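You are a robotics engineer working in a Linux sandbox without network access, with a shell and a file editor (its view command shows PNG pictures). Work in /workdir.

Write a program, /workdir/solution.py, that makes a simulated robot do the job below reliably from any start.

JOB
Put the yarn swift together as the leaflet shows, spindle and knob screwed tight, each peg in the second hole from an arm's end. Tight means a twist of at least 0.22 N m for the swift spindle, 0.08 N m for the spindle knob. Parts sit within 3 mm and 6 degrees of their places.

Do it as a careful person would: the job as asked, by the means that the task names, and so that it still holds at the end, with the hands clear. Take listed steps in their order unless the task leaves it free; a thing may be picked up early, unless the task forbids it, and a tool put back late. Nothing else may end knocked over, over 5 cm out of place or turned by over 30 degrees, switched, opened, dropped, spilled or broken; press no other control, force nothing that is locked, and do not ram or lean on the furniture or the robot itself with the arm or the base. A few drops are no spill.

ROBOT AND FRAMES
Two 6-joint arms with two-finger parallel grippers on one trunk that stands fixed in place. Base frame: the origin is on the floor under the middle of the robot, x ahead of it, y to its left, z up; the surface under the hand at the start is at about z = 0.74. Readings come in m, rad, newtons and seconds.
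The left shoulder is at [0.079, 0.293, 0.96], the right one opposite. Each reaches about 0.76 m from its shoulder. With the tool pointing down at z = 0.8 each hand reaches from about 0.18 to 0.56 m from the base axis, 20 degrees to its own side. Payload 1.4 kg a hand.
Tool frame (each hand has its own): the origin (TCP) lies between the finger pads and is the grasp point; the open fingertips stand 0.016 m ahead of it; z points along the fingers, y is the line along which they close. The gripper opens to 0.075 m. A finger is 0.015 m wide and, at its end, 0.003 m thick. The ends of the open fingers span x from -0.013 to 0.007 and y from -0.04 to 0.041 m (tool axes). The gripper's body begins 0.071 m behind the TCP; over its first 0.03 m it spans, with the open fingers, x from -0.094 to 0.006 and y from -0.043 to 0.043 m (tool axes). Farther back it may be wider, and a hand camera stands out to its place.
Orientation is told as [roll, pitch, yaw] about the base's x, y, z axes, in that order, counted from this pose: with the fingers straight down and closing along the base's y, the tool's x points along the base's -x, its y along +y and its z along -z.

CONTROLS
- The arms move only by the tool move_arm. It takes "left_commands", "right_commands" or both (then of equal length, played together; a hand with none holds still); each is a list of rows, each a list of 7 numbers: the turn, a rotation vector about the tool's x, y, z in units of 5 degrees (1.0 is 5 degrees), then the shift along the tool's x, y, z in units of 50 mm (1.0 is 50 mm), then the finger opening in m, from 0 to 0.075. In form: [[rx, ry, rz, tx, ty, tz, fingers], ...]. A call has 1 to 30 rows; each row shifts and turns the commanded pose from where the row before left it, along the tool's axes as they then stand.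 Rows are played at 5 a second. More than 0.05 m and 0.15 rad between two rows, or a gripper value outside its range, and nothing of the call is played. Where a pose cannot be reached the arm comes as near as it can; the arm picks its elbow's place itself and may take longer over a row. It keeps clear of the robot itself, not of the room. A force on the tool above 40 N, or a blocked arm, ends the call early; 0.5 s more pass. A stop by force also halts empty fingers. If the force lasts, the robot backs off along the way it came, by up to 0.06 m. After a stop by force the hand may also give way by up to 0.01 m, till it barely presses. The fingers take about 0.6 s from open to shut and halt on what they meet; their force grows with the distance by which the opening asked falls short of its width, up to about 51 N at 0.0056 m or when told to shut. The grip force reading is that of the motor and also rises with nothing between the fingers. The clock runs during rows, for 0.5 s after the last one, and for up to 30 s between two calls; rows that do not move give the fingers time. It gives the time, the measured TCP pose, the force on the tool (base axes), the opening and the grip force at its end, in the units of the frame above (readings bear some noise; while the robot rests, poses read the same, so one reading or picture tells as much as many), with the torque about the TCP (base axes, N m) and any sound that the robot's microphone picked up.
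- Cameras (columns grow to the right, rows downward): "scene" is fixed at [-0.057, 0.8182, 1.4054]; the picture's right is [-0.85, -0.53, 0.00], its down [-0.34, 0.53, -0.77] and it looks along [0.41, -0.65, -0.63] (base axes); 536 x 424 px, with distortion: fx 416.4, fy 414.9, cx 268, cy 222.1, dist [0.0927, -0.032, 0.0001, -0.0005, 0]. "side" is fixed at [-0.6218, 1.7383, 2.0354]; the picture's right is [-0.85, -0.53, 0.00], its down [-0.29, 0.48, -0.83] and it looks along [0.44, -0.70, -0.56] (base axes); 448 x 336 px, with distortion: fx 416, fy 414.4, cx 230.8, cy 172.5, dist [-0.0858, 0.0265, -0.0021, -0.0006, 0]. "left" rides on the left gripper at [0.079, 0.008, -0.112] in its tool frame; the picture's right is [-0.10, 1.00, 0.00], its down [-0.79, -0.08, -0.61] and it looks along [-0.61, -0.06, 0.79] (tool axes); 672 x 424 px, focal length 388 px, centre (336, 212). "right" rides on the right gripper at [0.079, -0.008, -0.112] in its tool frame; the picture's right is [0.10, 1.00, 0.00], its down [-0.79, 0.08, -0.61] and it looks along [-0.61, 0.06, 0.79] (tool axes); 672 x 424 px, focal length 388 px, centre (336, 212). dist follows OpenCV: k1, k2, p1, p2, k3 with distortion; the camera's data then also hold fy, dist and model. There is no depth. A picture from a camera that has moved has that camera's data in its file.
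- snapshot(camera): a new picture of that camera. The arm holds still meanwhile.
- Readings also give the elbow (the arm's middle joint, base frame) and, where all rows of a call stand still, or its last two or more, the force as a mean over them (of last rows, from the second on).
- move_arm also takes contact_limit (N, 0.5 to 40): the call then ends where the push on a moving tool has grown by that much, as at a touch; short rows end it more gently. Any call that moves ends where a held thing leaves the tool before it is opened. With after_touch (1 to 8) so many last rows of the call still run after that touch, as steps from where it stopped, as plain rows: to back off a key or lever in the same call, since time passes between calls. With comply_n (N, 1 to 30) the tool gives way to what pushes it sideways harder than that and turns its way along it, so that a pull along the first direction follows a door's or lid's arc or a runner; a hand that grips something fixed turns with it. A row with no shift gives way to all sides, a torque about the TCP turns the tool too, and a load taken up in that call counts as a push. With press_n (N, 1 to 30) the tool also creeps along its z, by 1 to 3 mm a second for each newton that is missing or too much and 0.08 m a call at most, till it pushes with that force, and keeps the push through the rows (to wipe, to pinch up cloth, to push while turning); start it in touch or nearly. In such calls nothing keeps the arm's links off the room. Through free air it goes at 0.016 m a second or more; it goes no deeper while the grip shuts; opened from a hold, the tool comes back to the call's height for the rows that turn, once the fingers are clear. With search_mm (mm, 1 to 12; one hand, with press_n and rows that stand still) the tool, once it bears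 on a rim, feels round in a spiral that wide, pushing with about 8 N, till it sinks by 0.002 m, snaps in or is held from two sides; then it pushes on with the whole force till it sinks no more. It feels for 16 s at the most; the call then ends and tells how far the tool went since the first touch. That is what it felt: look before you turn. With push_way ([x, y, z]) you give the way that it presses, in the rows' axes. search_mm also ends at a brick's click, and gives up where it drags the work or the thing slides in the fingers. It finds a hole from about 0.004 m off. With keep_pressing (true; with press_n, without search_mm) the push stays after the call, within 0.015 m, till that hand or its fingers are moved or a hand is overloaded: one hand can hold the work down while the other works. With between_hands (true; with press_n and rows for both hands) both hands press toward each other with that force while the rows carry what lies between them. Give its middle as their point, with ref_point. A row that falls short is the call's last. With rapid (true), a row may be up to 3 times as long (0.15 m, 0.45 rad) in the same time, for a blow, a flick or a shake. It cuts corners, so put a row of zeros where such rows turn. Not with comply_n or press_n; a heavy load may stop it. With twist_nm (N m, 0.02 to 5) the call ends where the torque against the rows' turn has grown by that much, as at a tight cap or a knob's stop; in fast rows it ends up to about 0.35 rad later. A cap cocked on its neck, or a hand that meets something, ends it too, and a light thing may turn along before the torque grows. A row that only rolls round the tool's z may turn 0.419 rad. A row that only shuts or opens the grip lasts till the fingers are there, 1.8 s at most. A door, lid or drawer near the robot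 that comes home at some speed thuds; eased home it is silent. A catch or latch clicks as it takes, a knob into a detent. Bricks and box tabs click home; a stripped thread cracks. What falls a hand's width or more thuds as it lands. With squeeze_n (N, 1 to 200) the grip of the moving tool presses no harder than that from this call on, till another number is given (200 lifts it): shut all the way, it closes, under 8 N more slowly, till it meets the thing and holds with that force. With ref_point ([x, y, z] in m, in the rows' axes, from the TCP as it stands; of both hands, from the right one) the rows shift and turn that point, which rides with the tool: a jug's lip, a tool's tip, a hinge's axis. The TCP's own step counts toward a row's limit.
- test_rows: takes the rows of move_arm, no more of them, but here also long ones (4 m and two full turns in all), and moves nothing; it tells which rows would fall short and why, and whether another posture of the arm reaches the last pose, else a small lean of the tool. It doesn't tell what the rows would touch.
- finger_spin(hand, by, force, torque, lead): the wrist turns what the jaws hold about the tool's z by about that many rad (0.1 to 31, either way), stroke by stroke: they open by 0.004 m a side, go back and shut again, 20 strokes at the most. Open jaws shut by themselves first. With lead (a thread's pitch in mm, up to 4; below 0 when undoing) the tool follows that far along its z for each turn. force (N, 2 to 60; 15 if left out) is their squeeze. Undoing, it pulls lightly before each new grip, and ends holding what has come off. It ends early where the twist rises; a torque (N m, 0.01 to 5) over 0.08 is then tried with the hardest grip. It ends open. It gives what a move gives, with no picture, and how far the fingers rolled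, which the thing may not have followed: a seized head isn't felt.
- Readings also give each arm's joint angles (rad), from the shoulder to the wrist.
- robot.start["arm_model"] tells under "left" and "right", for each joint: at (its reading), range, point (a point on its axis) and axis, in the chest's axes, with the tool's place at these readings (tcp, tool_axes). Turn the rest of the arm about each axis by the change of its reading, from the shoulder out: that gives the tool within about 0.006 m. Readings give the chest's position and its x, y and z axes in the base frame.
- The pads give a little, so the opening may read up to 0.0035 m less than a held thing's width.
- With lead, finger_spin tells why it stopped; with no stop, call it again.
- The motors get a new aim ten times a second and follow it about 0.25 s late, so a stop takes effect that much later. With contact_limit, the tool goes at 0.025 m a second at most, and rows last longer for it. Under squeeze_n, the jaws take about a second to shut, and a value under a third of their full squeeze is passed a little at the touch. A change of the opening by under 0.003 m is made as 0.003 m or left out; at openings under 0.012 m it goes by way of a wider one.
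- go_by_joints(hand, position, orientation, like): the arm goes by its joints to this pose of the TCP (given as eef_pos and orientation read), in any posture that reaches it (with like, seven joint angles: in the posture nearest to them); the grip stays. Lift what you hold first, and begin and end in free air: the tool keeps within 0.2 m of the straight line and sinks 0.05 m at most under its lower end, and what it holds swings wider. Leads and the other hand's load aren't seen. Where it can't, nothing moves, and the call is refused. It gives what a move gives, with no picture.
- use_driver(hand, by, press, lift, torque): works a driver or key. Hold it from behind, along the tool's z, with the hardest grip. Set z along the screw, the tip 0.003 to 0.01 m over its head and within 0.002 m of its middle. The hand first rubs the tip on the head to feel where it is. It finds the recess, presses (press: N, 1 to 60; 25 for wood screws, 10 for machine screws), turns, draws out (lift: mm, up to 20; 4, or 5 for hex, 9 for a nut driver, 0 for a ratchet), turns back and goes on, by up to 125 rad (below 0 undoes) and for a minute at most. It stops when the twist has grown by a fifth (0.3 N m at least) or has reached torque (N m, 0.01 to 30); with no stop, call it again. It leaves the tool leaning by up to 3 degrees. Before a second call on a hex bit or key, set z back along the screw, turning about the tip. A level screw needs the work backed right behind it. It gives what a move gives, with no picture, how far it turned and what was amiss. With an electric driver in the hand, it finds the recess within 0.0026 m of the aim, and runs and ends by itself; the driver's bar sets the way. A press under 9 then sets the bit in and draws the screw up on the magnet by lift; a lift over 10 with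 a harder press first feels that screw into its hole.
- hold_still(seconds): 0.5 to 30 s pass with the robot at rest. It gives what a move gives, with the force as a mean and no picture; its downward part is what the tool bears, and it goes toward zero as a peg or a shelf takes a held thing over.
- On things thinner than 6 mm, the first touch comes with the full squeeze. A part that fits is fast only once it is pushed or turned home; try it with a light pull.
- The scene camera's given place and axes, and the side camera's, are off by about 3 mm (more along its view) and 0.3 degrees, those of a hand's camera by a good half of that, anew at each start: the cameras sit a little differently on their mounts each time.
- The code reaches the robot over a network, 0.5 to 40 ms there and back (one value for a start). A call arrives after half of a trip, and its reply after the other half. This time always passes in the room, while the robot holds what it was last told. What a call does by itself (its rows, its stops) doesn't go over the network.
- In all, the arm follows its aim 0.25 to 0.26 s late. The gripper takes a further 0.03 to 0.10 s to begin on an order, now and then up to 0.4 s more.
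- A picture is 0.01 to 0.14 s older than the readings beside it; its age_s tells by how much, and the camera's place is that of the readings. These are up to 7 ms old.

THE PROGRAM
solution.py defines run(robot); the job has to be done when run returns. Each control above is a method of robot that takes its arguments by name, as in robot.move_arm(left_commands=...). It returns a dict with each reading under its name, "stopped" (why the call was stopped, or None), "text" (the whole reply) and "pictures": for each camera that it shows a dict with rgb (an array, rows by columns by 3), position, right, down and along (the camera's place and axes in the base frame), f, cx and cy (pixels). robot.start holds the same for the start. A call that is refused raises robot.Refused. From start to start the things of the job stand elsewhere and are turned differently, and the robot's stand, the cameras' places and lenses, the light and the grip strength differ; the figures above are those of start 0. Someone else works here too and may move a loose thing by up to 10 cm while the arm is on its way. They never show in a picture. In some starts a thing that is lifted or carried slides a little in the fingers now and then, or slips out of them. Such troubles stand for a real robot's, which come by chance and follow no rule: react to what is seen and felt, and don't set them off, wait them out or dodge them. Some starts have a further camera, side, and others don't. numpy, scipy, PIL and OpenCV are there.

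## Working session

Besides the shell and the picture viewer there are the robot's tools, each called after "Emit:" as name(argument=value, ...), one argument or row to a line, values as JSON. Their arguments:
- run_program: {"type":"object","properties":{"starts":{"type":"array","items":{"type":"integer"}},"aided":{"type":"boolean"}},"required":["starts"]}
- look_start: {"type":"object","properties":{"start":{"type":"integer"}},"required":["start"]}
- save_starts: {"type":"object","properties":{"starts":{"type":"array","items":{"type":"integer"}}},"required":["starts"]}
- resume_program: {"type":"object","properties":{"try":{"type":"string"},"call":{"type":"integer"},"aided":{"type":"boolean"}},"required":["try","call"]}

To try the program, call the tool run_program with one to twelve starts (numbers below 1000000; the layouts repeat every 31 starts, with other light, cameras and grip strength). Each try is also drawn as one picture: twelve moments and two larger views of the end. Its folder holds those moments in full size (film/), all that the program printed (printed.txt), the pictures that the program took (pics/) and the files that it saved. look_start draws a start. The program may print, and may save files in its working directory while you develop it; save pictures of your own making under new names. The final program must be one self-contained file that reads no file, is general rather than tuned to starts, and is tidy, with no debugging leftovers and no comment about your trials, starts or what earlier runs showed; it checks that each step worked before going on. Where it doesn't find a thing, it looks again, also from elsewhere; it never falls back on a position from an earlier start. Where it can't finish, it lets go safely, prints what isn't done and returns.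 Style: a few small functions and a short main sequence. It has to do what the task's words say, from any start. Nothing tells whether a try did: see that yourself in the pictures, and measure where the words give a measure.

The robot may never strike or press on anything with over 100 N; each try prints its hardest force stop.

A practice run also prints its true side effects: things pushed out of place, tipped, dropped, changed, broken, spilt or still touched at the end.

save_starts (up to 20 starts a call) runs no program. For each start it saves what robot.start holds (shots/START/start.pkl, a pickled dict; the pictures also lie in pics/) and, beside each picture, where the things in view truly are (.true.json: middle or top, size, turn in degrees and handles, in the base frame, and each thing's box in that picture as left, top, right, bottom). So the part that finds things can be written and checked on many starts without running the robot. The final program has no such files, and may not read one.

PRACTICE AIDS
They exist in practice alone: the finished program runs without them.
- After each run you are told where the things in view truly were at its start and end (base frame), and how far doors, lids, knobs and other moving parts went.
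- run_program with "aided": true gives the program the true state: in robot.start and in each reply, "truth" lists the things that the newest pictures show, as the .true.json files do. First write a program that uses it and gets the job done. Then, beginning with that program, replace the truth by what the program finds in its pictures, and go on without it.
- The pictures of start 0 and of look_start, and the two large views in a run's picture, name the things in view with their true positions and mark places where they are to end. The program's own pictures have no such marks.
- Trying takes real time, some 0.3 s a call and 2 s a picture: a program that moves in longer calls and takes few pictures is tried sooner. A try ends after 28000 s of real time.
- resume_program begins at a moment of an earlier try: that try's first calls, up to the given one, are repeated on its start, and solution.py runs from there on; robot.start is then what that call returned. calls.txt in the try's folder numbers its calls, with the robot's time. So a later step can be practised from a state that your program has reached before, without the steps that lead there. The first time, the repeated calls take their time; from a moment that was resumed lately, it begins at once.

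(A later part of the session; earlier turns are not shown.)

```bash
cd /workdir; cat src/c_belief.py src/d_kin.py src/e_vision.py
```

```text
# ---------------------------------------------------------------- where things are believed to be

class Thing:
    """Something with a pose. It stands in the room, or it rides on a carrier: a hand or another part."""

    def __init__(self, name, shape=None, local=np.eye(4), carrier=None):
        self.name, self.shape, self.local, self.carrier = name, shape, local, carrier
        self.slot = None

    @property
    def T(self):
        return self.carrier.T @ self.local if self.carrier else self.local

    @property
    def p(self):
        return self.T[:3, 3]

    def nudge(self, step):
        self.local = moved(self.local, step[:3], step[3:])

    def own_slope(self):
        return both(self.carrier.T if self.carrier else np.eye(3))


ROOM = Thing("room")


def both(T):
    """T's axes, for a shift and a turn together."""
    return np.kron(np.eye(2), T[:3, :3])


def lever(arm):
    """Carries a small shift and turn over to a point at that arm."""
    return np.block([[np.eye(3), np.cross(arm, np.eye(3))], [np.zeros((3, 3)), np.eye(3)]])


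class Belief:
    """One Kalman filter for the errors of the arms, the cameras and the parts."""

    def __init__(self):
        self.P, self.members = np.zeros((0, 0)), []

    def enter(self, thing, spread):
        thing.slot = slice(len(self.P), len(self.P) + len(spread))
        self.P = block_diag(self.P, np.diag(np.square(spread)))
        self.members.append(thing)
        return thing

    def slope(self, thing, other=None):
        """How the thing's pose, as seen from the other, follows the estimated numbers."""
        H = lever(thing.p - thing.carrier.p) @ self.slope(thing.carrier) if thing.carrier else np.zeros((6, len(self.P)))
        if thing.slot:
            H[:, thing.slot] += thing.own_slope()
        return H - lever(thing.p - other.p) @ self.slope(other) if other else H

    def doubt(self, thing, other):
        G = self.slope(thing, other)
        return G @ self.P @ G.T

    def loosen(self, thing, spread, keep=1.0):
        """Add doubt about the thing's pose on its carrier, keeping that share of what was known."""
        self.P[thing.slot] *= keep
        self.P[:, thing.slot] *= keep
        self.P[thing.slot, thing.slot] += np.diag(np.square(spread))

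    def put(self, thing, local, spread, carrier=None):
        thing.local, thing.carrier = local, carrier
        self.loosen(thing, spread, keep=0.0)

    def hand_over(self, thing, carrier):
        """From now on the thing rides on this carrier, or on none."""
        base, F = carrier or ROOM, np.eye(len(self.P))
        F[thing.slot] = both(base.T).T @ self.slope(thing, base)
        self.P = F @ self.P @ F.T
        thing.local, thing.carrier = inv(base.T) @ thing.T, carrier

    def surprise(self, thing, other, T, information):
        """How unlikely it is that the thing is found at T: the square of that many standard deviations."""
        step = gap(thing.T, T)
        return step @ np.linalg.solve(np.eye(6) + information @ self.doubt(thing, other), information @ step)

    def observe(self, thing, other, T, information):
        """Take in that the thing is at T, as seen from the other."""
        S = self.doubt(thing, other)
        step = S @ np.linalg.solve(np.eye(6) + information @ S, information @ gap(thing.T, T))
        wanted = inv(other.T) @ moved(thing.T, step[:3], step[3:])
        for _ in range(3):
            G = self.slope(thing, other)
            S = G @ self.P @ G.T + 1e-10 * np.eye(6)
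            step = self.P @ G.T @ np.linalg.solve(S, gap(thing.T, other.T @ wanted))
            for member in self.members:
                member.nudge(step[member.slot])
        self.P -= self.P @ G.T @ np.linalg.solve(np.eye(6) + information @ S, information) @ G @ self.P
        self.P = (self.P + self.P.T) / 2

    def pin(self, thing, other, local, spread):
        """Take in that the thing has this pose on the other, within a spread along the other's axes."""
        self.observe(thing, other, other.T @ local, both(other.T) @ np.diag(1 / np.square(spread)) @ both(other.T).T)


# ---------------------------------------------------------------- kinematics

LIMITS = np.array([[-2.583, 3.019], [-1.536, 2.059], [0.34, 3.054], [-1.536, 1.536], [0.035, 3.107], [-2.059, 2.059]])
UPPER, FORE, BEND, WRIST = 0.264, 0.2523, 0.2403, 0.0739
WRIST_TO_TCP = np.array([0.044, 0, 0.1664])


def shoulder(sign):
    return np.array([0.06, 0.3 * sign, 0.96])


def forward(sign, q):
    """The tool's pose and the places of shoulder, elbow and the two wrist joints. sign is 1 for the left arm."""
    out = np.array([np.cos(q[0]), -sign * np.sin(q[0]), 0])

    def leaning(angle):
        return out * np.sin(angle) + Z * np.cos(angle)

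    pitch = q[1] + q[2] + q[3]
    joints = shoulder(sign) + np.cumsum([0.02 * out, UPPER * leaning(q[1]), FORE * leaning(q[1] + q[2] - BEND),
                                         WRIST * leaning(pitch)], axis=0)
    ahead = leaning(pitch - np.pi / 2)
    R = np.column_stack([-ahead, np.cross(Z, out), leaning(pitch)])
    R = rot(ahead * sign * (q[4] - np.pi / 2)) @ R @ rot(-Z * sign * q[5])
    return pose(joints[3] + R @ WRIST_TO_TCP, R), joints


def inverse(sign, T):
    """The joint angles for one tool pose or a stack of them; not a number where it is too far."""
    R = T[..., :3, :3]
    x, y, z = np.moveaxis(T[..., :3, 3] - R @ WRIST_TO_TCP - shoulder(sign), -1, 0)
    turn = np.arctan2(y, x)
    c, s = np.cos(turn), np.sin(turn)
    pitch = np.arctan2(R[..., 0, 2] * c + R[..., 1, 2] * s, R[..., 2, 2]) % (2 * np.pi)
    lean = np.arcsin(np.clip(R[..., 1, 2] * c - R[..., 0, 2] * s, -1, 1))
    ahead = np.stack([-c * np.cos(pitch), -s * np.cos(pitch), np.sin(pitch)], -1)
    roll = np.arctan2((ahead * R[..., 1]).sum(-1), -(ahead * R[..., 0]).sum(-1))
    r, h = np.hypot(x, y) - 0.02 - WRIST * np.sin(pitch), z - WRIST * np.cos(pitch)
    fold = (r * r + h * h - UPPER ** 2 - FORE ** 2) / (2 * UPPER * FORE)
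    elbow = np.arccos(np.where(np.abs(fold) > 1, np.nan, fold))
    lift = np.arctan2(r, h) - np.arctan2(FORE * np.sin(elbow), UPPER + FORE * fold)
    return np.stack([-sign * turn, lift, elbow + BEND, pitch - lift - elbow - BEND, np.pi / 2 + sign * lean, -sign * roll], -1)


def slack(q):
    """How far the joints are from their nearest end, in rad."""
    return np.nan_to_num(np.minimum(q - LIMITS[:, 0], LIMITS[:, 1] - q).min(-1), nan=-1.0)


# ---------------------------------------------------------------- pictures

def sample(image, pixels):
    pixels = np.asarray(pixels, np.float32)
    flat = pixels.reshape(-1, 2)
    flat = np.resize(flat, (len(flat) // 1000 + 1, 1000, 2))
    values = cv2.remap(image, flat, None, cv2.INTER_LINEAR, borderMode=cv2.BORDER_REPLICATE)
    return values.reshape((-1,) + image.shape[2:])[:pixels[..., 0].size].reshape(pixels.shape[:-1] + image.shape[2:])


def warmth(rgb):
    """Above zero for wood, below it for the blue table."""
    return (rgb[..., 0] - rgb[..., 2]) / (rgb[..., 0] + rgb[..., 2] + 12)


def stated_pose(picture):
    axes = np.column_stack([picture[k] for k in ("right", "down", "along")])
    return pose(picture["position"], Rotation.from_matrix(axes).as_matrix())


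class View:
    """A picture, freed of distortion, with its camera (x right, y down, z along)."""

    def __init__(self, picture, camera):
        self.camera = camera
        self.f = np.array([picture["f"], picture.get("fy", picture["f"])])
        self.centre = np.array([picture["cx"], picture["cy"]]) - 0.5
        rgb = np.asarray(picture["rgb"], np.float32)
        if "dist" in picture:
            K = np.array([[self.f[0], 0, self.centre[0]], [0, self.f[1], self.centre[1]], [0, 0, 1]])
            rgb = cv2.undistort(rgb, K, np.asarray(picture["dist"], float))
        self.rgb = cv2.GaussianBlur(rgb, (0, 0), 0.7)
        self.soft = cv2.GaussianBlur(rgb, (0, 0), 1.6)
        self.size = np.array(rgb.shape[1::-1])

    def project(self, points):
        local = apply(inv(self.camera.T), points)
        return local[..., :2] / np.maximum(local[..., 2:], 1e-3) * self.f + self.centre

    def shows(self, pixels, rim=4):
        return ((pixels > rim) & (pixels < self.size - 1 - rim)).all(-1)

    def hidden(self, points, thing, margin):
        """Which of the points lie behind the thing, grown by a margin."""
        back = inv(thing.T)
        eye = apply(back, self.camera.p)
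        rays = apply(back, points) - eye
        behind = np.zeros(len(points), bool)
        near = np.flatnonzero(np.linalg.norm(np.cross(unit(rays), eye), axis=1) < thing.shape.radius + 0.003)
        for planes, _ in thing.shape.hulls if len(near) else []:
            rate = rays[near] @ planes[:, :3].T
            cut = (margin - planes[:, :3] @ eye - planes[:, 3]) / np.where(np.abs(rate) < 1e-12, 1e-12, rate)
            enter, leave = np.where(rate < 0, cut, 0).max(1), np.where(rate >= 0, cut, 1).min(1)
            behind[near] |= (enter > 0) & (enter < np.minimum(leave, 1 - (8 * margin + 0.001 if margin > 0 else 0)))
        return behind

    def edges(self, thing, others, spacing=4.0):
        """The edges of the thing that this picture should show: their rows, outward normals, and which are outline."""
        rows, T = thing.shape.edges, thing.T
        sight = unit(apply(inv(T), self.camera.p) - rows[:, :3])
        facing = np.c_[(sight * rows[:, 6:9]).sum(1), (sight * rows[:, 9:12]).sum(1)]
        hole = rows[:, 12] == HOLE
        outline = ((facing[:, 0] > 0) != (facing[:, 1] > 0)) & ~hole
        keep = outline | ((rows[:, 12] == SHARP) & (facing.min(1) > 0.1)) | (hole & (facing[:, 0] > 0.3))
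        rows, outline, hole, sight = rows[keep], outline[keep], hole[keep], sight[keep]
        corner = rows[:, 6:9] + rows[:, 9:12]
        rim = unit(np.cross(sight, rows[:, 3:6]))
        rim = np.where(outline[:, None], rim * np.sign((rim * corner).sum(1, keepdims=True)), unit(corner))
        corners = apply(T, rows[:, :3])
        rows[:, :3] += rows[:, 14:15] * (rim - corner)
        points = apply(T, rows[:, :3])
        pixels = self.project(points)
        along = self.project(points + rows[:, 3:6] @ T[:3, :3].T * rows[:, 13:14]) - pixels
        normals = unit(along) @ [[0, 1], [-1, 0]]
        outward = np.where(hole[:, None], rows[:, 9:12], corner) @ T[:3, :3].T
        normals *= np.where(((self.project(points + outward * 1e-3) - pixels) * normals).sum(1) < 0, -1, 1)[:, None]
        shown = self.shows(pixels)
        run = np.cumsum(np.linalg.norm(along, axis=1) * shown * np.where(hole, 2, 1)) // spacing
        keep = np.flatnonzero(shown & (np.diff(run, prepend=-1) > 0))
        for other in [thing] + others:
            if len(keep):
                keep = keep[~self.hidden(corners[keep], other, -0.0003 if other is thing else other.shape.margin)]
        return rows[keep], normals[keep], outline[keep]

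    def probe(self, pixels, normals, outline, holes, reach):
        """How far along its normal each model edge is from the likeliest edge in the picture, and how strong that is."""
        steps = np.arange(-reach - 3, reach + 4)
        line = pixels[:, None] + normals[:, None] * steps[:, None]
        side = (normals @ [[0, 1], [-1, 0]])[:, None] * np.where(holes, 0.5, 1.3)[:, None, None]
        rgb = sum(sample(self.rgb, line + side * k) for k in (-1, 0, 1)) / 3
        slope = (rgb[:, 4:-2] - rgb[:, 2:-4]) / 2
        to_table = np.clip((warmth(rgb[:, :-6]) - warmth(rgb[:, 6:])) / 0.2, 0, 1)
        strength = np.sqrt((slope ** 2).mean(2))
        strength = np.where(outline[:, None], 0.5 * strength + to_table * np.maximum(slope[..., 2] - slope[..., 0], 0), strength)
        strength = np.where(holes[:, None], np.maximum(slope[..., :2].mean(2), 0), strength)
        middle = strength[:, 1:-1]
        peaks = np.where((middle >= strength[:, :-2]) & (middle > strength[:, 2:]), middle, 0)
        best = (np.minimum(peaks, 40) * np.exp(-1.2 * (steps[4:-4] / reach) ** 2)).argmax(1)
        i = np.arange(len(best))
        low, top, high = strength[i, best], strength[i, best + 1], strength[i, best + 2]
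        offset = steps[4:-4][best] + np.clip(0.5 * (high - low) / np.maximum(2 * top - low - high, 1e-6), -0.5, 0.5)
        return offset, np.clip((peaks[i, best] - 2) / 8, 0, 1)

    def flow(self, thing, rows):
        """The pixels of these edge points, and how they move as the thing shifts and turns."""
        points = apply(thing.T, rows[:, :3])
        pixels = self.project(points)
        shift = np.stack([(self.project(points + axis * 1e-5) - pixels) / 1e-5 for axis in np.eye(3)], 2)
        return pixels, np.concatenate([shift, np.cross((points - thing.p)[:, None], shift)], 2)

    def search(self, thing, edges, doubt):
        """The step, within the doubt, that lays the thing's edges best on those of the picture."""
        rows, normals, outline = edges
        pixels, flow = self.flow(thing, rows)
        root = np.linalg.cholesky(doubt + 1e-12 * np.eye(6))
        J = np.einsum("pi,pik->pk", normals, flow) @ root
        worth = np.sqrt(np.einsum("pi,ij,pj->p", J, np.linalg.inv(J.T @ J + 50 * np.eye(6)), J))
        picked = np.searchsorted(np.cumsum(worth) / worth.sum(), (np.arange(120) + 0.5) / 120)
        pixels, flow, normals, outline, holes = (part[picked] for part in (pixels, flow, normals, outline, rows[:, 12] == HOLE))
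        _, sizes, ways = np.linalg.svd((flow @ root).reshape(-1, 6) / np.sqrt(len(picked)), full_matrices=False)
        counts = np.round(np.minimum(3 * sizes[:4] / 2.5, [14, 12, 5, 2])).astype(int)
        if counts[0] < 2:
            return np.zeros(6)
        grid = np.array(list(itertools.product(*[np.linspace(-3, 3, 2 * n + 1) if n > 1 else [0] for n in counts])))
        grid = grid[np.linalg.norm(grid, axis=1) < 3.3]
        steps = grid @ ways[:4] @ root.T
        places = pixels + np.einsum("pik,sk->spi", flow, steps)
        inside, outside = sample(self.soft, places - 2.5 * normals), sample(self.soft, places + 2.5 * normals)
        contrast = np.where(holes, (outside - inside).mean(2), np.abs(inside - outside).mean(2))
        score = 0.6 * np.clip(contrast / 40, 0, 1) + outline * np.clip((warmth(inside) - warmth(outside)) / 0.25, 0, 1)
        return steps[(score.mean(1) - 0.01 * (grid ** 2).sum(1)).argmax()]

    def fit(self, thing, others, doubt):
        """Where this picture shows the thing, starting from where it is believed to be."""
        trial = Thing(thing.name, thing.shape, thing.T)
        edges = self.edges(trial, others)
        if len(edges[0]) < 12:
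            return None
        total = self.search(trial, edges, doubt)
        for reach in (8, 6, 4, 3, 3):
            trial.local = moved(thing.T, total[:3], total[3:])
            rows, normals, outline = self.edges(trial, others)
            if len(rows) < 12:
                return None
            pixels, flow = self.flow(trial, rows)
            coarse = np.hypot(1, rows[:, 15:] * self.f[0] / norm(trial.p - self.camera.p) / 1.2)
            J = np.einsum("pi,pik->pk", normals / coarse, flow)
            offset, weight = self.probe(pixels, normals * coarse, outline, rows[:, 12] == HOLE, reach)
            step = np.zeros(6)
            for scale in np.array([0.6, 0.4, 0.25, 0.2]) * reach:
                w = weight / (1 + ((offset - J @ step) / scale) ** 2) ** 2 / 1.5 ** 2
                information = J.T @ (J * w[:, None])
                cap = np.linalg.inv(np.eye(6) + information @ MODEL_ERROR)
                pull = cap @ (J.T @ (w * offset) + information @ total)
                information = cap @ information
                step = doubt @ np.linalg.solve(np.eye(6) + information @ doubt, pull) - total
            total = total + step
        met = (np.abs(offset - J @ step) < 1.5) & (weight > 0.25)
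        known = 4 * np.linalg.inv(doubt + LEEWAY)
        weakest = eigh(J[met].T @ J[met] + known, J.T @ J + known, eigvals_only=True)[0]
        return Sighting(moved(thing.T, total[:3], total[3:]), information, np.average(met, weights=1 + outline), weakest, len(met))


class Sighting(NamedTuple):
    """A fitted pose, with the share of the edges that were met: in all, and in the least supported direction."""
    T: np.ndarray
    information: np.ndarray
    met: float
    weakest: float
    count: int

    @property
    def quality(self):
        return self.met + 0.5 * min(self.weakest, 0.6) - 0.3


MODEL_ERROR = np.diag(np.square([0.00015] * 3 + [0.001] * 3))
LEEWAY = np.diag(np.square([0.0015] * 3 + [0.008] * 3))
```

```bash
cd /workdir; cat src/f_hand.py src/g_bench.py src/h_plan.py
```

```text
# ---------------------------------------------------------------- hands

OPEN = 0.075
ARM_ERRORS = [0.03] * 5 + [0.07] + [0.03] * 4 + [0.006] * 3 + [0.012] * 2 + [0.005] * 3
WOBBLE = [0.0006] * 3 + [0.0026] * 3


class Arm(Thing):
    """The tool's pose by its reading, with the joints' offsets and sag and the errors of the base and the tool."""

    def __init__(self, sign):
        super().__init__("arm", local=np.zeros(len(ARM_ERRORS)))
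        self.sign, self.read, self.cache = sign, None, None

    def true(self, read, errors=None):
        e = self.local if errors is None else errors
        q = inverse(self.sign, read)
        if np.isnan(q).any():
            return read
        T, joints = forward(self.sign, q)
        out = np.array([np.cos(q[0]), -self.sign * np.sin(q[0]), 0])
        load = np.r_[(joints[:3] - T[:3, 3]) @ out, (joints[3] - T[:3, 3]) @ np.cross(Z, out)]
        T = forward(self.sign, q + e[:6] + np.r_[0, e[6:10] * load, 0])[0] @ pose(e[15:])
        return moved(T, e[10:13], np.r_[e[13:15], 0], shoulder(self.sign))

    def note(self, read):
        self.read, self.cache = read, {}

    @property
    def T(self):
        if "T" not in self.cache:
            self.cache["T"] = self.true(self.read)
        return self.cache["T"]

    def nudge(self, step):
        self.local = self.local + step
        self.cache.pop("T", None)

    def own_slope(self):
        if "slope" not in self.cache:
            steps = self.local + 1e-5 * np.eye(len(self.local))
            self.cache["slope"] = np.column_stack([gap(self.T, self.true(self.read, e)) / 1e-5 for e in steps])
        return self.cache["slope"]


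def line(A, B, stride, turn=0.14):
    """The poses of the rows that lead straight from A to B."""
    d = gap(A, B)
    count = int(np.ceil(max(norm(d[:3]) / stride, norm(d[3:]) / min(turn, 9 * stride), 1e-3)))
    return [between(A, B, (i + 1) / count) for i in range(count)]


class Trouble(Exception):
    """A step did not go as planned."""


class Hand(Thing):
    """A gripper with its camera. It is told true poses, and works out the readings that go with them."""

    def __init__(self, robot, side, belief):
        self.robot, self.belief, self.sign = robot, belief, 1 if side == "left" else -1
        self.arm = belief.enter(Arm(self.sign), ARM_ERRORS)
        super().__init__(side, carrier=self.arm)
        belief.enter(self, WOBBLE)
        self.grip, self.held = OPEN, None
        self.note(robot.start)
        self.command, self.lag = self.arm.read, np.zeros(6)
        mount = inv(self.arm.read) @ stated_pose(robot.start["pictures"][side])
        self.camera = belief.enter(Thing("camera", local=mount, carrier=self), [0.002] * 3 + [0.003] * 3)

    def note(self, reply):
        R = Rotation.from_euler("xyz", reply[self.name + "_orientation"]).as_matrix() @ DOWN
        read = pose(reply[self.name + "_eef_pos"], R)
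        if self.arm.read is not None:
            keep = np.exp(-norm(gap(self.arm.read, read) * [8, 8, 8, 2, 2, 2]) - 0.02)
            self.local = between(np.eye(4), self.local, keep)
            self.belief.loosen(self, np.multiply(WOBBLE, np.sqrt(1 - keep ** 2)), keep)
            self.belief.loosen(self.arm, np.multiply(ARM_ERRORS, 0.02 * np.sqrt(1 - keep)))
        self.arm.note(read)
        self.reply, self.force = reply, np.array(reply[self.name + "_contact_force"])
        self.opening = reply[self.name + "_opening"]
        self.shape = gripper(round(self.opening * 500) * 2)

    def picture(self):
        return View(self.robot.snapshot(camera=self.name)["pictures"][self.name], self.camera)

    def reading(self, T):
        """The reading at which the tool truly is at T."""
        read = T
        for _ in range(4):
            d = gap(self.arm.true(read) @ self.local, T)
            read = moved(read, d[:3], d[3:])
        return read

    def joints(self, poses):
        """The joint readings, roughly, for true poses of the tool."""
        return inverse(self.sign, poses) - self.arm.local[:6]

    def play(self, path, grip=None, **options):
        """Set the fingers if a grip is given; then go through these readings, one a row, commanding ahead by the lag."""
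        aims = [self.command]
        if grip is not None:
            self.grip, aims = grip, aims * 2
        for T in path:
            aims += line(aims[-1], moved(T, self.lag[:3], self.lag[3:]), 0.049, 0.44 if "rapid" in options else 0.14)
        for first in range(0, len(aims) - 1, 30):
            part = aims[first:first + 31]
            steps = [inv(A) @ B for A, B in zip(part, part[1:])]
            rows = [[*map(float, np.r_[np.degrees(rotvec(d)) / 5, d[:3, 3] / 0.05]), self.grip] for d in steps]
            self.note(self.robot.move_arm(**{self.name + "_commands": rows}, **options))
            self.command = part[-1]
            stopped = self.reply["stopped"]
            if stopped or norm(gap(self.command, self.arm.read)[:3]) > 0.03:
                self.rest()
                raise Trouble(f"the {self.name} arm was stopped: {stopped or 'it fell short'}")

    def rest(self):
        """Take the load off the arm: its command becomes the pose that it has."""
        here = {"position": "_eef_pos", "orientation": "_orientation", "like": "_joint angles"}
        self.command, self.lag = self.arm.read, np.zeros(6)
        self.note(self.robot.go_by_joints(hand=self.name, **{key: self.reply[self.name + v] for key, v in here.items()}))

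    def trim(self):
        """Make up, from now on, for what friction and load keep the tool behind its command in free air."""
        self.lag = gap(self.arm.read, self.command)

    def go(self, *poses, stride=0.02):
        path = [self.arm.read]
        for T in poses:
            path += line(path[-1], self.reading(T), stride)
        self.play(path[1:])

    def settle(self, T, within, tries=3):
        """Go to T in free air, and correct till it is that near."""
        for _ in range(tries):
            d = gap(self.T, T)
            if max(norm(d[:2]), abs(d[2]) / 2, norm(d[3:]) / 12) < within:
                break
            self.trim()
            self.go(T)

    def fingers(self, opening):
        self.grip = float(np.clip(opening, 0, OPEN))
        self.play([self.arm.read])


# ---------------------------------------------------------------- the bench: what is on it, and keeping track of that

SLIDE = np.array([0.001, 0.001, 0.0001, 0.001, 0.001, 0.01])
SLIP = np.array([0.001, 0.0001, 0.001, 0.004, 0.02, 0.002])


class Bench:
    def __init__(self, robot):
        self.robot, self.belief, self.things, self.fixtures = robot, Belief(), [], [Thing("stand", STAND)]
        self.hands = [Hand(robot, side, self.belief) for side in ("left", "right")]
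        for hand in self.hands:
            view = View(robot.start["pictures"][hand.name], hand.camera)
            self.sight(view, Thing("fingers", finger_outline(hand.sign), carrier=hand), [])

    def sight(self, view, thing, others):
        """Fit the thing to the picture. True if it is seen, False if it is not where it should be, None if hidden."""
        doubt = 2 * self.belief.doubt(thing, view.camera) + LEEWAY
        play = SLIP if thing.carrier in self.hands else SLIDE
        found = view.fit(thing, others, doubt)
        if found is None:
            return None
        if found.quality < 0.8:
            axes = thing.own_slope()
            again = view.fit(thing, others, doubt + axes @ np.diag(np.square(4 * play)) @ axes.T)
            found = again if again and again.quality > found.quality + 0.1 else found
        for size in (0.5, 1, 2, 4, 0) if found.quality > 0.55 else ():
            if self.belief.surprise(thing, view.camera, found.T, found.information) < 12:
                self.belief.observe(thing, view.camera, found.T, found.information)
                return True
            self.belief.loosen(view.camera.carrier, np.multiply(WOBBLE, min(size, 1)))
            if thing.slot:
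                self.belief.loosen(thing, play * size)
        return False

    def look(self, hand):
        view = hand.picture()
        everything = self.things + self.fixtures + self.hands
        shown = {thing: len(view.edges(thing, [hand])[0]) for thing in self.things}
        if hand.held:
            self.belief.loosen(hand.held, SLIP * 0.3)
        seen = {}
        for _ in range(2):
            for thing in sorted(self.things, key=shown.get, reverse=True):
                if shown[thing] and seen.get(thing, False) is False:
                    seen[thing] = self.sight(view, thing, [other for other in everything if other is not thing])
        return seen


# ---------------------------------------------------------------- room to move, and ways to hold things

CELL, CORNER = 0.002, np.array([-0.1, -0.8])
MARGINS = (0.002, 0.005, 0.01, 0.02)
CROWDING = np.array([np.inf, 2.0, 0.6, 0.15, 0.0])
JOINT_MARGINS = np.array([0.1, 0.1, 0.25, 0.06, 0.1, 0.12])


class Relief:
    """The height of the things on the table, cell by cell, grown by each of the margins."""

    def __init__(self, things):
        top = np.zeros((550, 850), np.float32)
        pieces = [apply(thing.T, corners) for thing in things for _, corners in thing.shape.hulls]
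        for corners in sorted(pieces, key=lambda corners: corners[:, 2].max()):
            cv2.fillConvexPoly(top, cv2.convexHull(self.cells(corners)[:, ::-1].copy()), corners[:, 2].max())
        discs = [cv2.getStructuringElement(cv2.MORPH_ELLIPSE, (2 * round(m / CELL) + 1,) * 2) for m in MARGINS]
        self.tops = np.dstack([np.maximum(cv2.dilate(top, disc) + m, TABLE - 0.001) for m, disc in zip(MARGINS, discs)])

    @staticmethod
    def cells(points):
        return np.clip(np.round((points[..., :2] - CORNER) / CELL), 0, [549, 849]).astype(np.int32)

    def crowding(self, poses, points):
        """For each pose, the cost of how near these points come to anything."""
        points = points @ np.swapaxes(poses[:, :3, :3], 1, 2) + poses[:, None, :3, 3]
        cells = self.cells(points)
        return CROWDING[(points[..., 2:] > self.tops[cells[..., 0], cells[..., 1]]).all(1).sum(1)]


def strain(hand, poses):
    """For each pose of the tool, the cost of how near the joints are to their ends."""
    q = hand.joints(poses)
    spare = np.nan_to_num(np.minimum(q - LIMITS[:, 0], LIMITS[:, 1] - q), nan=-1.0) / JOINT_MARGINS
    return np.where(spare.min(-1) > 1, (1.5 / np.maximum(spare, 1) ** 2).sum(-1), np.inf)


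def hand_skin(opening):
    return gripper(round(opening * 500) * 2).skin


def cost(hand, poses, relief, opening):
    """For each pose of the tool, how awkward it is; infinite if it is out of reach or in something's way."""
    total = strain(hand, poses)
    reached = np.isfinite(total)
    total[reached] += relief.crowding(poses[reached], hand_skin(opening))
    return total


class Grip(NamedTuple):
    """How a kind of part is held."""
    width: float
    depth: float  # how far ahead of the TCP the fingers pinch it
    floor: float  # the fingertips stay above this z of the part
    pitch: float  # the lean of the hand that shows its fit best
    offsets: tuple = (0.0,)  # places along a bar
    necks: tuple = ()  # places along its axis, with their widths, for when it lies on its side


class Way(NamedTuple):
    """One way to hold a part: the hand faces by the yaw, leans forward by the pitch and sideways by the lean."""
    yaw: float
    pitch: float
    offset: float
    width: float
    lean: float = 0.0

    @property
    def opening(self):
        return self.width + (0.013 if self.lean else 0.02)


FOOT_GRIP = Grip(0.044, 0.004, -0.007, 0.25, (0, 0.037, 0.05, -0.05, 0.075, -0.075))
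ARM_GRIP = Grip(0.032, 0.008, -0.005, 0.25, (0, 0.031, 0.045, -0.045, 0.07, -0.07, 0.1, -0.1))
GRIPS = {"lower foot": FOOT_GRIP, "upper foot": FOOT_GRIP, "lower arm": ARM_GRIP, "upper arm": ARM_GRIP,
         "spindle": Grip(0.034, 0.003, -0.021, 0.55, necks=((-0.012, 0.034), (0.027, 0.0075), (-0.039, 0.0078))),
         "ring": Grip(0.03, 0.011, -0.003, 0.45), "knob": Grip(0.03, 0.006, -0.0075, 0.45, necks=((0, 0.03),)),
         "peg": Grip(0.012, 0.0, -0.008, 0.7, necks=((0.003, 0.012),))}
PITCHES = (-0.3, 0, 0.15, 0.3, 0.45, 0.6, 0.75, 0.9)
TURNS = np.arange(24) * np.pi / 12


def is_bar(thing):
    return thing.shape.radius > 0.12


def lies(thing):
    return abs(thing.T[2, 2]) < 0.6


def tool_at(yaw, pitch):
    return rot(Z * yaw) @ rot(-Y * pitch) @ DOWN


def ways_to_hold(thing):
    """Every way to hold the thing as it lies or stands."""
    grip, product = GRIPS[thing.name], itertools.product
    if is_bar(thing):
        return [Way(*way) for way in product((0, np.pi), PITCHES, grip.offsets, [grip.width], (0, -0.18, 0.18))]
    if lies(thing):
        ways = [Way(yaw, pitch, *neck) for yaw, pitch, neck in product((0, np.pi), np.arange(-0.9, 0.91, 0.1), grip.necks)]
        return [way for way in ways if not thing.shape.contains(apply(inv(thing.T) @ grasp(thing, way), hand_skin(way.width + 0.006)))]
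    return [Way(yaw, pitch, 0, grip.width) for yaw, pitch in product(TURNS, PITCHES[5:] if thing.name == "peg" else PITCHES)]


def grasp(thing, way):
    """The pose of the tool for one of those ways."""
    grip, T, yaw = GRIPS[thing.name], thing.T, way.yaw
    depth = 0.009 if lies(thing) and way.width < 0.02 else grip.depth
    below = (0.016 - depth) * np.cos(way.pitch) + 0.007 * abs(np.sin(way.pitch)) + 0.015 * abs(way.lean)
    yaw += heading(T[:3, 0]) if is_bar(thing) else heading(T[:3, 2]) if lies(thing) else 0
    along = np.cos(yaw) * X + np.sin(yaw) * Y
    if lies(thing):
        pinch = apply(T, Z * way.offset)
        pinch[2] = max(pinch[2], TABLE + 0.002 + below)
    else:
        pinch = apply(T, Z * (grip.floor + below)) + way.offset * unit(along - T[:3, 2] * (along @ T[:3, 2]))
    R = rot(along * way.lean) @ tool_at(yaw, way.pitch)
    return pose(pinch - R[:, 2] * depth, R)


def before(T):
    """Where the tool waits and looks before a grasp at T."""
    return raised(T @ pose(-0.025 * Z), 0.025)


def variants(thing, T):
    """The poses in which the thing looks the same as at T."""
    return np.array([T @ pose(R=rot(Z * turn)) for turn in ((0, np.pi) if is_bar(thing) else TURNS)])


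def delivery(hand, thing, holds, width, goals, rise, relief):
    """For each hold (the tool in the thing's frame) and each goal, the cost of setting the thing there from above."""
    poses = (goals[None] @ holds[:, None]).reshape(-1, 4, 4)
    above = poses.copy()
    above[:, 2, 3] += rise
    total = strain(hand, above) / 2 + 1.5 * np.abs(np.arcsin(np.clip(-poses[:, 2, 0], -1, 1)) - GRIPS[thing.name].pitch)
    reached = np.isfinite(total)
    total[reached] += cost(hand, poses[reached], relief, width + 0.012)
    return total.reshape(len(holds), len(goals))


def pickups(hands, thing, relief):
    """The ways in which the hands can take the thing up: cost, hand and way."""
    found = []
    for opening, group in itertools.groupby(sorted(ways_to_hold(thing), key=lambda way: way.opening), lambda way: way.opening):
        ways = list(group)
        poses = np.array([grasp(thing, way) for way in ways])
        waits = np.array([before(T) for T in poses])
        dislike = [15 * abs(way.offset) + (way.offset < 0) + 15 * abs(way.lean) if is_bar(thing) else 0 for way in ways]
        for hand in hands:
            total = dislike + cost(hand, poses, relief, opening) + cost(hand, waits, relief, opening) / 3
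            total += 0.15 * np.nan_to_num(np.abs(hand.joints(waits) - hand.joints(hand.T))).max(1)
            found += [(value, hand, way) for value, way in zip(total, ways) if np.isfinite(value)]
    return found


def plan_move(options, thing, goal, rise, relief):
    """Of these pickups, the cheapest one that also takes the thing to the goal."""
    best, goals, known = (np.inf, None, None), variants(thing, goal), {}
    for value, hand, way in sorted(options, key=lambda option: option[0]):
        if value >= best[0]:
            break
        key = (hand, way[1:4]) if not is_bar(thing) and not lies(thing) else (hand, way[:4])
        if key not in known:
            hold = inv(thing.T) @ grasp(thing, way._replace(lean=0))
            known[key] = delivery(hand, thing, hold[None], way.width, goals, rise, relief).min()
        if value + known[key] < best[0]:
            best = (value + known[key], hand, way)
    return best


def within_reach(hand, read):
    """This reading, drawn towards the arm's base or away from it till the arm can get there."""
    out = unit((read[:3, 3] - shoulder(hand.sign)) * [1, 1, 0])
    for shift in sorted(np.arange(-0.25, 0.1, 0.01), key=abs):
        if slack(inverse(hand.sign, moved(read, out * shift))) > 0.04:
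            return moved(read, out * shift)
    return None


def route(hand, goal, relief):
    """Readings that lead to the goal: up, across by the joints as low as is safe, and down."""
    points = hand.shape.skin
    if hand.held:
        points = np.vstack([points, apply(hand.held.local, hand.held.shape.skin)])
    ends, error = (hand.arm.read, hand.reading(goal)), (inv(hand.arm.read) @ hand.T, inv(hand.reading(goal)) @ goal)
    lowest = [apply(T, points)[:, 2].min() for T in (hand.T, goal)]
    best = (np.inf, None)
    for height, bow in itertools.product((0.765, 0.79, 0.82, 0.85, 0.88, 0.91, 0.94), (0, -0.3, 0.3)):
        tops = [within_reach(hand, raised(T, max(height - low, 0))) for T, low in zip(ends, lowest)]
        if any(T is None for T in tops):
            continue
        qa, qb = inverse(hand.sign, np.array(tops))
        shares = np.linspace(0, 1, int(np.abs((qb - qa) * [1.2, 1.2, 1, 1, 1, 1]).max() / 0.115) + 2 + 3 * (bow != 0))
        q = qa + np.outer(shares, qb - qa) + np.outer(np.sin(np.pi * shares), bow * np.array([0, 1, -1.2, 0.2, 0, 0]))
        across = [forward(hand.sign, joints)[0] for joints in q]
        path = line(ends[0], tops[0], 0.03)[:-1] + across + line(tops[1], ends[1], 0.025)
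        dense = np.array([between(A, B, k) @ between(*error, share) for A, B, share in zip(across, across[1:], shares)
                          for k in (0.33, 0.67, 1)])
        near = [np.linalg.norm(dense[:, :3, 3] - T[:3, 3], axis=1) < 0.03 for T in (hand.T, goal)]
        crowding = relief.crowding(dense, points)
        total = 8 * np.where(near[0] | near[1], np.where(crowding > 2, np.inf, 0), crowding).max() + 0.05 * len(path)
        if slack(q).min() > 0.02 and total < best[0]:
            best = (total, path)
    if best[1] is None:
        raise Trouble(f"the {hand.name} hand finds no clear way")
    return best[1]
```

```bash
cd /workdir; cat src/i_steps.py exp/e6.py exp/e5.py
```

```text
# ---------------------------------------------------------------- taking, carrying and fitting parts

def obstacles(bench, *but):
    return Relief([thing for thing in bench.things + bench.fixtures if thing not in but])


def travel(bench, hand, T):
    """Bring the tool to T, after getting the other hand out of the way."""
    for other in bench.hands:
        park = pose([0.17, 0.56 * other.sign, 0.95], tool_at(1.15 * other.sign, 0.1))
        if other is not hand and norm(other.p - park[:3, 3]) > 0.08:
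            other.lag = np.zeros(6)
            other.play(route(other, park, obstacles(bench)))
    hand.lag = np.zeros(6)
    hand.play(route(hand, T, obstacles(bench, hand.held)))


def must_see(bench, hand, *things):
    seen = bench.look(hand)
    for thing in things:
        if seen.get(thing) is False:
            raise Trouble(f"the {thing.name} is not where it was")


def reach_for(bench, hand, thing, way):
    """Put the open fingers round the thing."""
    hand.grip = way.opening
    travel(bench, hand, before(grasp(thing, way)))
    must_see(bench, hand, thing)
    hand.trim()
    hand.go(raised(grasp(thing, way), 0.02), raised(grasp(thing, way), 0.005))
    must_see(bench, hand, thing)
    hand.settle(grasp(thing, way), 0.001, tries=2)


def close_on(bench, hand, thing, width):
    """Shut the fingers, which centres the thing between them and turns it flat against them."""
    hand.fingers(0)
    if abs(hand.opening - width) > 0.004:
        raise Trouble(f"the fingers have not closed on the {thing.name}")
    local = inv(hand.T) @ thing.T
    if is_bar(thing):
        local = moved(local, turn=swing(local[:3, 1], Y * np.sign(local[1, 1])))
    else:
        local = moved(local, turn=swing(local[:3, 2], unit(local[:3, 2] * [1, 0, 1])))
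    bench.belief.put(thing, moved(local, -Y * local[1, 3]), [0.0015, 0.0007, 0.0015, 0.008, 0.02, 0.008], hand)
    hand.held = thing


def take(bench, hand, thing, way):
    reach_for(bench, hand, thing, way)
    close_on(bench, hand, thing, way.width)
    hand.go(raised(hand.T, 0.02), within_reach(hand, raised(hand.T, 0.035)), stride=0.012)
    must_see(bench, hand, thing)


def let_go(bench, hand, carrier=None):
    thing, hand.held = hand.held, None
    hand.fingers(hand.opening + 0.014)
    bench.belief.hand_over(thing, carrier)
    bench.belief.loosen(thing, [0.001] * 3 + [0.01] * 3)


def withdraw(bench, hand):
    hand.go(raised(hand.T, 0.02), within_reach(hand, before(hand.T)))
    return bench.look(hand)


def best_variant(bench, hand, goal, rise):
    thing = hand.held
    goals = variants(thing, goal)
    costs = delivery(hand, thing, inv(thing.local)[None], hand.opening, goals, rise, obstacles(bench, thing))[0]
    if not np.isfinite(costs.min()):
        raise Trouble(f"the {thing.name} can't be brought to its place as it is held")
    return goals[costs.argmin()]


def set_down(bench, hand, goal):
    """Put the held thing on the table."""
    thing = hand.held
    goal = best_variant(bench, hand, goal, 0.02)
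    travel(bench, hand, raised(goal, 0.02) @ inv(thing.local))
    must_see(bench, hand, thing)
    hand.trim()
    hand.go(raised(goal, -0.002) @ inv(thing.local), stride=0.007)
    let_go(bench, hand)
    bench.belief.observe(thing, ROOM, goal, np.diag(1 / np.square([1, 1, 0.0003, 0.003, 0.003, 1])))
    withdraw(bench, hand)


class Joint(NamedTuple):
    """Where a part goes on its base."""
    base: Thing
    seat: np.ndarray
    entry: float  # how far above its seat the part begins to engage
    mouth: float = 0.0  # where on the part's axis that happens
    male: bool = False
    rest: float = 0.0  # how far above its seat it stays until it is screwed down


def height(thing, joint):
    return (inv(joint.base.T @ joint.seat) @ thing.T)[2, 3]


def cross_lap(bench, hand, joint):
    """Lay the held foot into the other's notch: tilted, so that first one pair of walls and then the other find each other."""
    thing, base = hand.held, joint.base
    seat = inv(base.T) @ best_variant(bench, hand, base.T @ joint.seat, 0.04)
    along = (base.T @ seat)[:3, 0] * np.sign(inv(thing.local)[0, 3])
    across = np.cross(Z, along)

    def at(u, v, h, pitch, roll):
        turn = np.radians(across * pitch - along * roll)
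        return moved(base.T @ seat, (along * u + across * v + Z * h) / 1000, turn) @ inv(thing.local)

    travel(bench, hand, at(4, -26, 38, 7, 0))
    must_see(bench, hand, thing, base)
    hand.trim()
    hand.go(at(4, -12, 29, 7, 0))
    must_see(bench, hand, thing, base)
    hand.settle(at(4, -12, 27, 7, 0), 0.0012, tries=2)
    hand.go(at(4, -12, 19, 7, 0), at(-2.5, -12, 18.5, 7, 0), at(-2, -12, 15, 4, 4), at(0, -12, 9, 0, 11), stride=0.007)
    bench.belief.loosen(base, SLIDE)
    must_see(bench, hand, thing)
    NOTE(bench, 'lap1', thing, base.T @ seat)
    if height(thing, joint) < 0.015:
        hand.go(at(0, 3, 8, 0, 11), at(0, 3, 4.5, 0, 5), at(0, 1.5, 2, 0, 0), at(0, 0, -2, 0, 0), stride=0.007)
        bench.belief.loosen(base, SLIDE)
        must_see(bench, hand, thing)
        NOTE(bench, 'lap2', thing, base.T @ seat)
    return height(thing, joint) < 0.003


def plug(bench, hand, joint):
    """Put the held part's tenon into its hole, or its hole on the pin."""
    thing, base = hand.held, joint.base
    seat = inv(base.T) @ raised(best_variant(bench, hand, raised(base.T @ joint.seat, joint.rest), joint.entry + 0.02), -joint.rest)
    side = (base.T @ seat @ inv(thing.local))[:3, 1]

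    def at(shift, h, tilt=0.0):
        T = moved(base.T @ seat, side * shift / 1000 + Z * (joint.entry + h / 1000))
        turn = np.cross(Z, side) * np.radians(tilt if joint.male else -tilt)
        return moved(T, turn=turn, about=apply(T, Z * joint.mouth)) @ inv(thing.local)

    travel(bench, hand, at(-25 * (not joint.male), 18))
    must_see(bench, hand, thing, base)
    for attempt in range(4):
        tilt = 9 * (attempt % 2)
        start = -tilt / 6
        hand.trim()
        hand.go(at(start, 5, tilt))
        must_see(bench, hand, thing)
        hand.settle(at(start, 3, tilt), 0.0006)
        NOTE(bench, 'hover %d' % tilt, thing, at(0, 0) @ thing.local, joint.mouth)
        if tilt:
            hand.go(at(start, -3, tilt), at(3.5, -3.5, tilt), at(3.5, -5, tilt / 2), at(1.5, -6), at(0, -7), stride=0.005)
        else:
            hand.go(at(0, -7), stride=0.004)
        bench.belief.loosen(root(base), SLIDE / 2)
        must_see(bench, hand, thing)
        NOTE(bench, 'pressed', thing, at(0, 0) @ thing.local, joint.mouth)
        if height(thing, joint) < joint.entry - 0.003:
            hand.go(at(0, (joint.rest - joint.entry) * 1000 - 3), stride=0.006)
            must_see(bench, hand, thing)
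            NOTE(bench, 'home', thing, base.T @ seat)
            return True
        hand.go(at(0, 5))
    return False


def root(thing):
    return root(thing.carrier) if thing.carrier else thing


def sweep(hand, thing, relief):
    """The longest clockwise run of yaws in which the hand can hold the thing from above."""
    width = GRIPS[thing.name].width
    poses = np.array([grasp(thing, Way(-yaw, 0, 0, width)) for yaw in TURNS])
    free = np.isfinite(cost(hand, poses, relief, width + 0.016))
    runs = [np.argmin(np.roll(free, -i)) for i in range(len(TURNS))]
    return -TURNS[np.argmax(runs)] - TURNS[:max(runs)]


def stroke(bench, hand, thing, joint, start, angle, step, press, twist):
    """Grip the thing, turn it while pressing it down, let go and turn back. Tells how far it went and if the twist rose."""
    width = GRIPS[thing.name].width

    def at(turned, depth):
        return hand.reading(raised(grasp(thing, Way(start - turned, 0, 0, width)), 0.002 - depth))

    turns = np.linspace(0, angle, int(np.ceil(angle / step)) + 1)
    hand.lag, rose = np.zeros(6), False
    try:
        hand.play([at(0, press)] + [at(turned, press) for turned in turns[1:]], grip=0.0, rapid=True, twist_nm=twist)
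    except Trouble as stop:
        P("   stop:", stop)
        rose = True
    angle = wrap(start - heading(-hand.T[:3, 0]) - 2) + 2
    hand.play([at(angle, 0)])
    bench.belief.loosen(root(thing), SLIDE * [1, 1, 1, 1, 1, 6 if rose else 2])
    thing.local = raised(thing.local, -np.clip(height(thing, joint), 0, 0.00125 * angle / (2 * np.pi)))
    bench.belief.loosen(thing, [0.0002, 0.0002, 0.0003, 0.003, 0.003, 0])
    hand.play([at(turned, 0) for turned in np.linspace(angle, 0, int(abs(angle) / 0.4) + 2)[1:]], grip=width + 0.014, rapid=True)
    return angle, rose


def screw(bench, thing, joint, torque):
    """Turn the part from above till it is tight."""
    relief, width = obstacles(bench, thing), GRIPS[thing.name].width
    hand, yaws = max([(hand, sweep(hand, thing, relief)) for hand in bench.hands],
                     key=lambda plan: len(plan[1]) - 10 * norm(plan[0].p - thing.p))
    P("SWEEP", hand.name, len(yaws))
    reach_for(bench, hand, thing, Way(yaws[0], 0, 0, width))
    total, press = 0.0, 0.008 if thing.name == "spindle" else 0.005
    for count in range(24):
        angle, rose = stroke(bench, hand, thing, joint, yaws[0], yaws[0] - yaws[-1], 0.39 if total < 27 else 0.15, press, 0.15)
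        total += angle
        if rose or count % 2 == 0:
            bench.look(hand)
            NOTE(bench, 'turned %.1f' % total, thing, joint.base.T @ joint.seat)
            versus(bench, 'lower foot', 'lower arm')
        if rose and height(thing, joint) < 0.003:
            break
    for _ in range(2):
        angle, rose = stroke(bench, hand, thing, joint, yaws[0], 0.6, 0.04, 2 * press, torque)
        bench.look(hand)
        NOTE(bench, 'tightened %.2f' % angle, thing, joint.base.T @ joint.seat)
        versus(bench, 'lower foot', 'lower arm')
    withdraw(bench, hand)


def rests(bench, thing, relief, count):
    """Some free places on the table where the thing could be put for a while."""
    rng = np.random.default_rng(0)
    places = np.c_[rng.uniform([0.26, -0.3], [0.58, 0.5], (1500, 2)), np.full(1500, thing.p[2])]
    poses = np.array([pose(p, rot(Z * yaw) @ thing.T[:3, :3]) for p, yaw in zip(places, rng.uniform(-np.pi, np.pi, 1500))])
    return poses[relief.crowding(poses, thing.shape.skin) == 0][:count]


def fetch(bench, thing, goal, rise):
    """Take the thing up so that it can go to the goal; if no one grasp will do, move it to a better place first."""
    for _ in range(3):
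        relief = obstacles(bench, thing)
        options = pickups(bench.hands, thing, relief)
        total, hand, way = plan_move(options, thing, goal, rise, relief)
        P('PLAN', thing.name, '%.1f' % total, hand and hand.name, way and np.round(way, 3))
        best = (total - 5, None)
        for rest in rests(bench, thing, relief, 40) if total > 8 and thing.name != "peg" else ():
            there = Thing(thing.name, thing.shape, rest)
            first = plan_move(options, thing, rest, 0.02, relief)
            if first[0] < best[0]:
                both_moves = first[0] + plan_move(pickups(bench.hands, there, relief), there, goal, rise, relief)[0]
                best = min(best, (both_moves, rest, *first[1:]), key=lambda plan: plan[0])
        if best[1] is None:
            break
        P('PLAN relay %.1f' % best[0], best[1][:3, 3], best[2].name, np.round(best[3], 3))
        take(bench, best[2], thing, best[3])
        set_down(bench, best[2], best[1])
    if hand is None:
        raise Trouble(f"no plan for the {thing.name}")
    take(bench, hand, thing, way)
    return hand


def mount(bench, thing, joint, fit=plug):
    for _ in range(2):
        hand = fetch(bench, thing, joint.base.T @ raised(joint.seat, joint.rest), joint.entry + 0.02)
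        done = any(fit(bench, hand, joint) for _ in range(2))
        let_go(bench, hand, joint.base)
        withdraw(bench, hand)
        NOTE(bench, 'left', thing, joint.base.T @ joint.seat)
        if done:
            return
        raise Trouble("not in")
exec(open('/workdir/exp/e5.py').read().split('def run')[0])
_look2=Bench.look
def look2(B,hand):
    seen=_look2(B,hand); again=False
    for t in seen:
        if seen[t] is False and t is not hand.held:
            c=[u for u in truth_things(B.robot.truth or []) if u.name==t.name or 'arm' in t.name and 'arm' in u.name]
            if not c: continue
            u=min(c,key=lambda u:norm(u.p-t.p)); T=u.T
            if is_bar(t): T=min(variants(t,T),key=lambda T:norm(gap(T,t.T)))
            if (norm(u.p-t.p)>.006 or is_bar(t) and norm(gap(T,t.T)[3:])>.04) and (t.carrier is None or 'arm' in t.name):
                P('TRUTH re-put',t.name,fmt(gap(t.T,T))); B.belief.put(t,inv(t.carrier.T)@T if t.carrier else T,[.002,.002,.0003,.002,.002,.015],t.carrier); again=True
    return _look2(B,hand) if again else seen
Bench.look=look2
def attempt(B,name,f):
    for k in range(3):
        try:
            f(); checkpoint(B,name); return
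        except Trouble as e:
            P('TROUBLE',name,e); checkpoint(B,'trouble_%s%d'%(name,k))
            if 'no plan' in str(e): raise
            for h in B.hands:
                if h.held: let_go(B,h); withdraw(B,h)
    raise Trouble(name)
def run(robot):
    B=Bench(Rob(robot)); from_truth(B); L,R=B.hands
    B.look(L); B.look(R)
    lf,uf,sp,ring,la,ua,kn=[part(B,n) for n in ('lower foot','upper foot','spindle','ring','lower arm','upper arm','knob')]
    Q=rot(Z*np.pi/2)
    try:
        site=choose_site(B); P('site',site[:3,3],np.degrees(heading(site[:3,0])))
        attempt(B,'lf',lambda:set_down(B,fetch(B,lf,site,0.02),site))
        attempt(B,'feet',lambda:mount(B,uf,Joint(lf,pose(R=Q),0.021),cross_lap)); B.belief.pin(uf,lf,min(variants(uf,pose(R=Q)),key=lambda T:norm(gap(T,uf.local))),[.0003]*3+[.003]*3)
        j=Joint(lf,pose(Z*.037),0.02,-0.045,True,0.008); attempt(B,'spindle_in',lambda:mount(B,sp,j))
        attempt(B,'spindle',lambda:screw(B,sp,j,0.4))
        attempt(B,'ring',lambda:mount(B,ring,Joint(sp,pose(Z*.0117),0.0383,-0.005)))
        s=inv(sp.T)@lf.T@pose(Z*.0617,Q); s[:2,3]=0
        attempt(B,'la',lambda:mount(B,la,Joint(sp,s,0.0283,-0.008)))
        attempt(B,'ua',lambda:mount(B,ua,Joint(la,pose(R=Q),0.0203,0.0)))
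        j=Joint(sp,pose(Z*.0442),0.0123,-0.0115,False,0.008); attempt(B,'knob_on',lambda:mount(B,kn,j))
        attempt(B,'knob',lambda:screw(B,kn,j,0.2))
        holes=sorted([Joint(a,pose([x,0,.043]),0.014,-0.049,True) for a in (la,ua) for x in (-.14,.14)],key=lambda j:-norm((j.base.T@j.seat)[:3,3]-shoulder(-1)))
        pegs=[t for t in B.things if t.name=='peg']
        for j in holes:
            peg=min(pegs,key=lambda t:plan_move(pickups(B.hands,t,obstacles(B,t)),t,j.base.T@j.seat,0.03,obstacles(B,t))[0]); pegs.remove(peg)
            try: attempt(B,'peg%d'%len(pegs),lambda:mount(B,peg,j))
            except Trouble as e: pass
    except Trouble as e:
        P('GIVE UP',e)
MODE=START//31%2
def choose_site(B):
    rel=obstacles(B,part(B,'lower foot'),part(B,'upper foot'))
    S=np.array([pose([x,y,0.752],rot(Z*a)) for x in np.arange(.35,.52,.015) for y in np.arange(-.1,.5,.02) for a in np.arange(12)*np.pi/12])
    Q=pose(R=rot(Z*np.pi/2)); up=pose(Z*.062)
    pts=np.vstack([LOWER_FOOT.skin,apply(Q,UPPER_FOOT.skin),apply(up,LOWER_ARM.skin),apply(up@Q,LOWER_ARM.skin)])
    c=rel.crowding(S,pts)+Relief([part(B,'upper foot')]).crowding(S,LOWER_FOOT.skin); p=S[:,:3,3]
    c+=1e3*(np.linalg.norm(p[:,:2]-[.06,.3],axis=1)>.43)+10*np.linalg.norm(p[:,:2]-[.36,0.0],axis=1)+.2*np.abs(wrap(np.arctan2(S[:,1,0],S[:,0,0])-heading(part(B,'lower foot').T[:3,0]),np.pi))
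    return S[c.argmin()]
def run(robot):
    B=Bench(Rob(robot)); from_truth(B); L,R=B.hands
    B.look(L); B.look(R)
    lf,uf,sp,ring,la,ua,kn=[part(B,n) for n in ('lower foot','upper foot','spindle','ring','lower arm','upper arm','knob')]
    Q=rot(Z*np.pi/2)
    try:
        site=choose_site(B); P('site',site[:3,3],np.degrees(heading(site[:3,0])))
        set_down(B,fetch(B,lf,site,0.02),site)
        mount(B,uf,Joint(lf,pose(R=Q),0.021),cross_lap); B.belief.pin(uf,lf,min(variants(uf,pose(R=Q)),key=lambda T:norm(gap(T,uf.local))),[.0003]*3+[.003]*3); checkpoint(B,'feet')
        j=Joint(lf,pose(Z*.037),0.02,-0.045,True,0.009); mount(B,sp,j); checkpoint(B,'spindle_in')
        screw(B,sp,j,0.3); checkpoint(B,'spindle')
        mount(B,ring,Joint(sp,pose(Z*.0117),0.0383,-0.005)); checkpoint(B,'ring')
        s=inv(sp.T)@lf.T@pose(Z*.0617,Q); s[:2,3]=0
        mount(B,la,Joint(sp,s,0.0283,-0.008)); checkpoint(B,'la')
        mount(B,ua,Joint(la,pose(R=Q),0.0203,0.0)); checkpoint(B,'ua')
        j=Joint(sp,pose(Z*.0442),0.0123,-0.0115,False,0.008); mount(B,kn,j); checkpoint(B,'knob_on')
        screw(B,kn,j,0.12); checkpoint(B,'knob')
        holes=sorted([Joint(a,pose([x,0,.043]),0.014,-0.049,True) for a in (la,ua) for x in (-.14,.14)],key=lambda j:-norm((j.base.T@j.seat)[:3,3]-shoulder(-1)))
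        pegs=[t for t in B.things if t.name=='peg']
        for j in holes:
            peg=min(pegs,key=lambda t:plan_move(pickups(B.hands,t,obstacles(B,t)),t,j.base.T@j.seat,0.03,obstacles(B,t))[0]); pegs.remove(peg)
            try: mount(B,peg,j); checkpoint(B,'peg%d'%len(pegs))
            except Trouble as e:
                if 'no plan' not in str(e): raise
    except Trouble as e:
        P('TROUBLE',e); checkpoint(B,'trouble')
```

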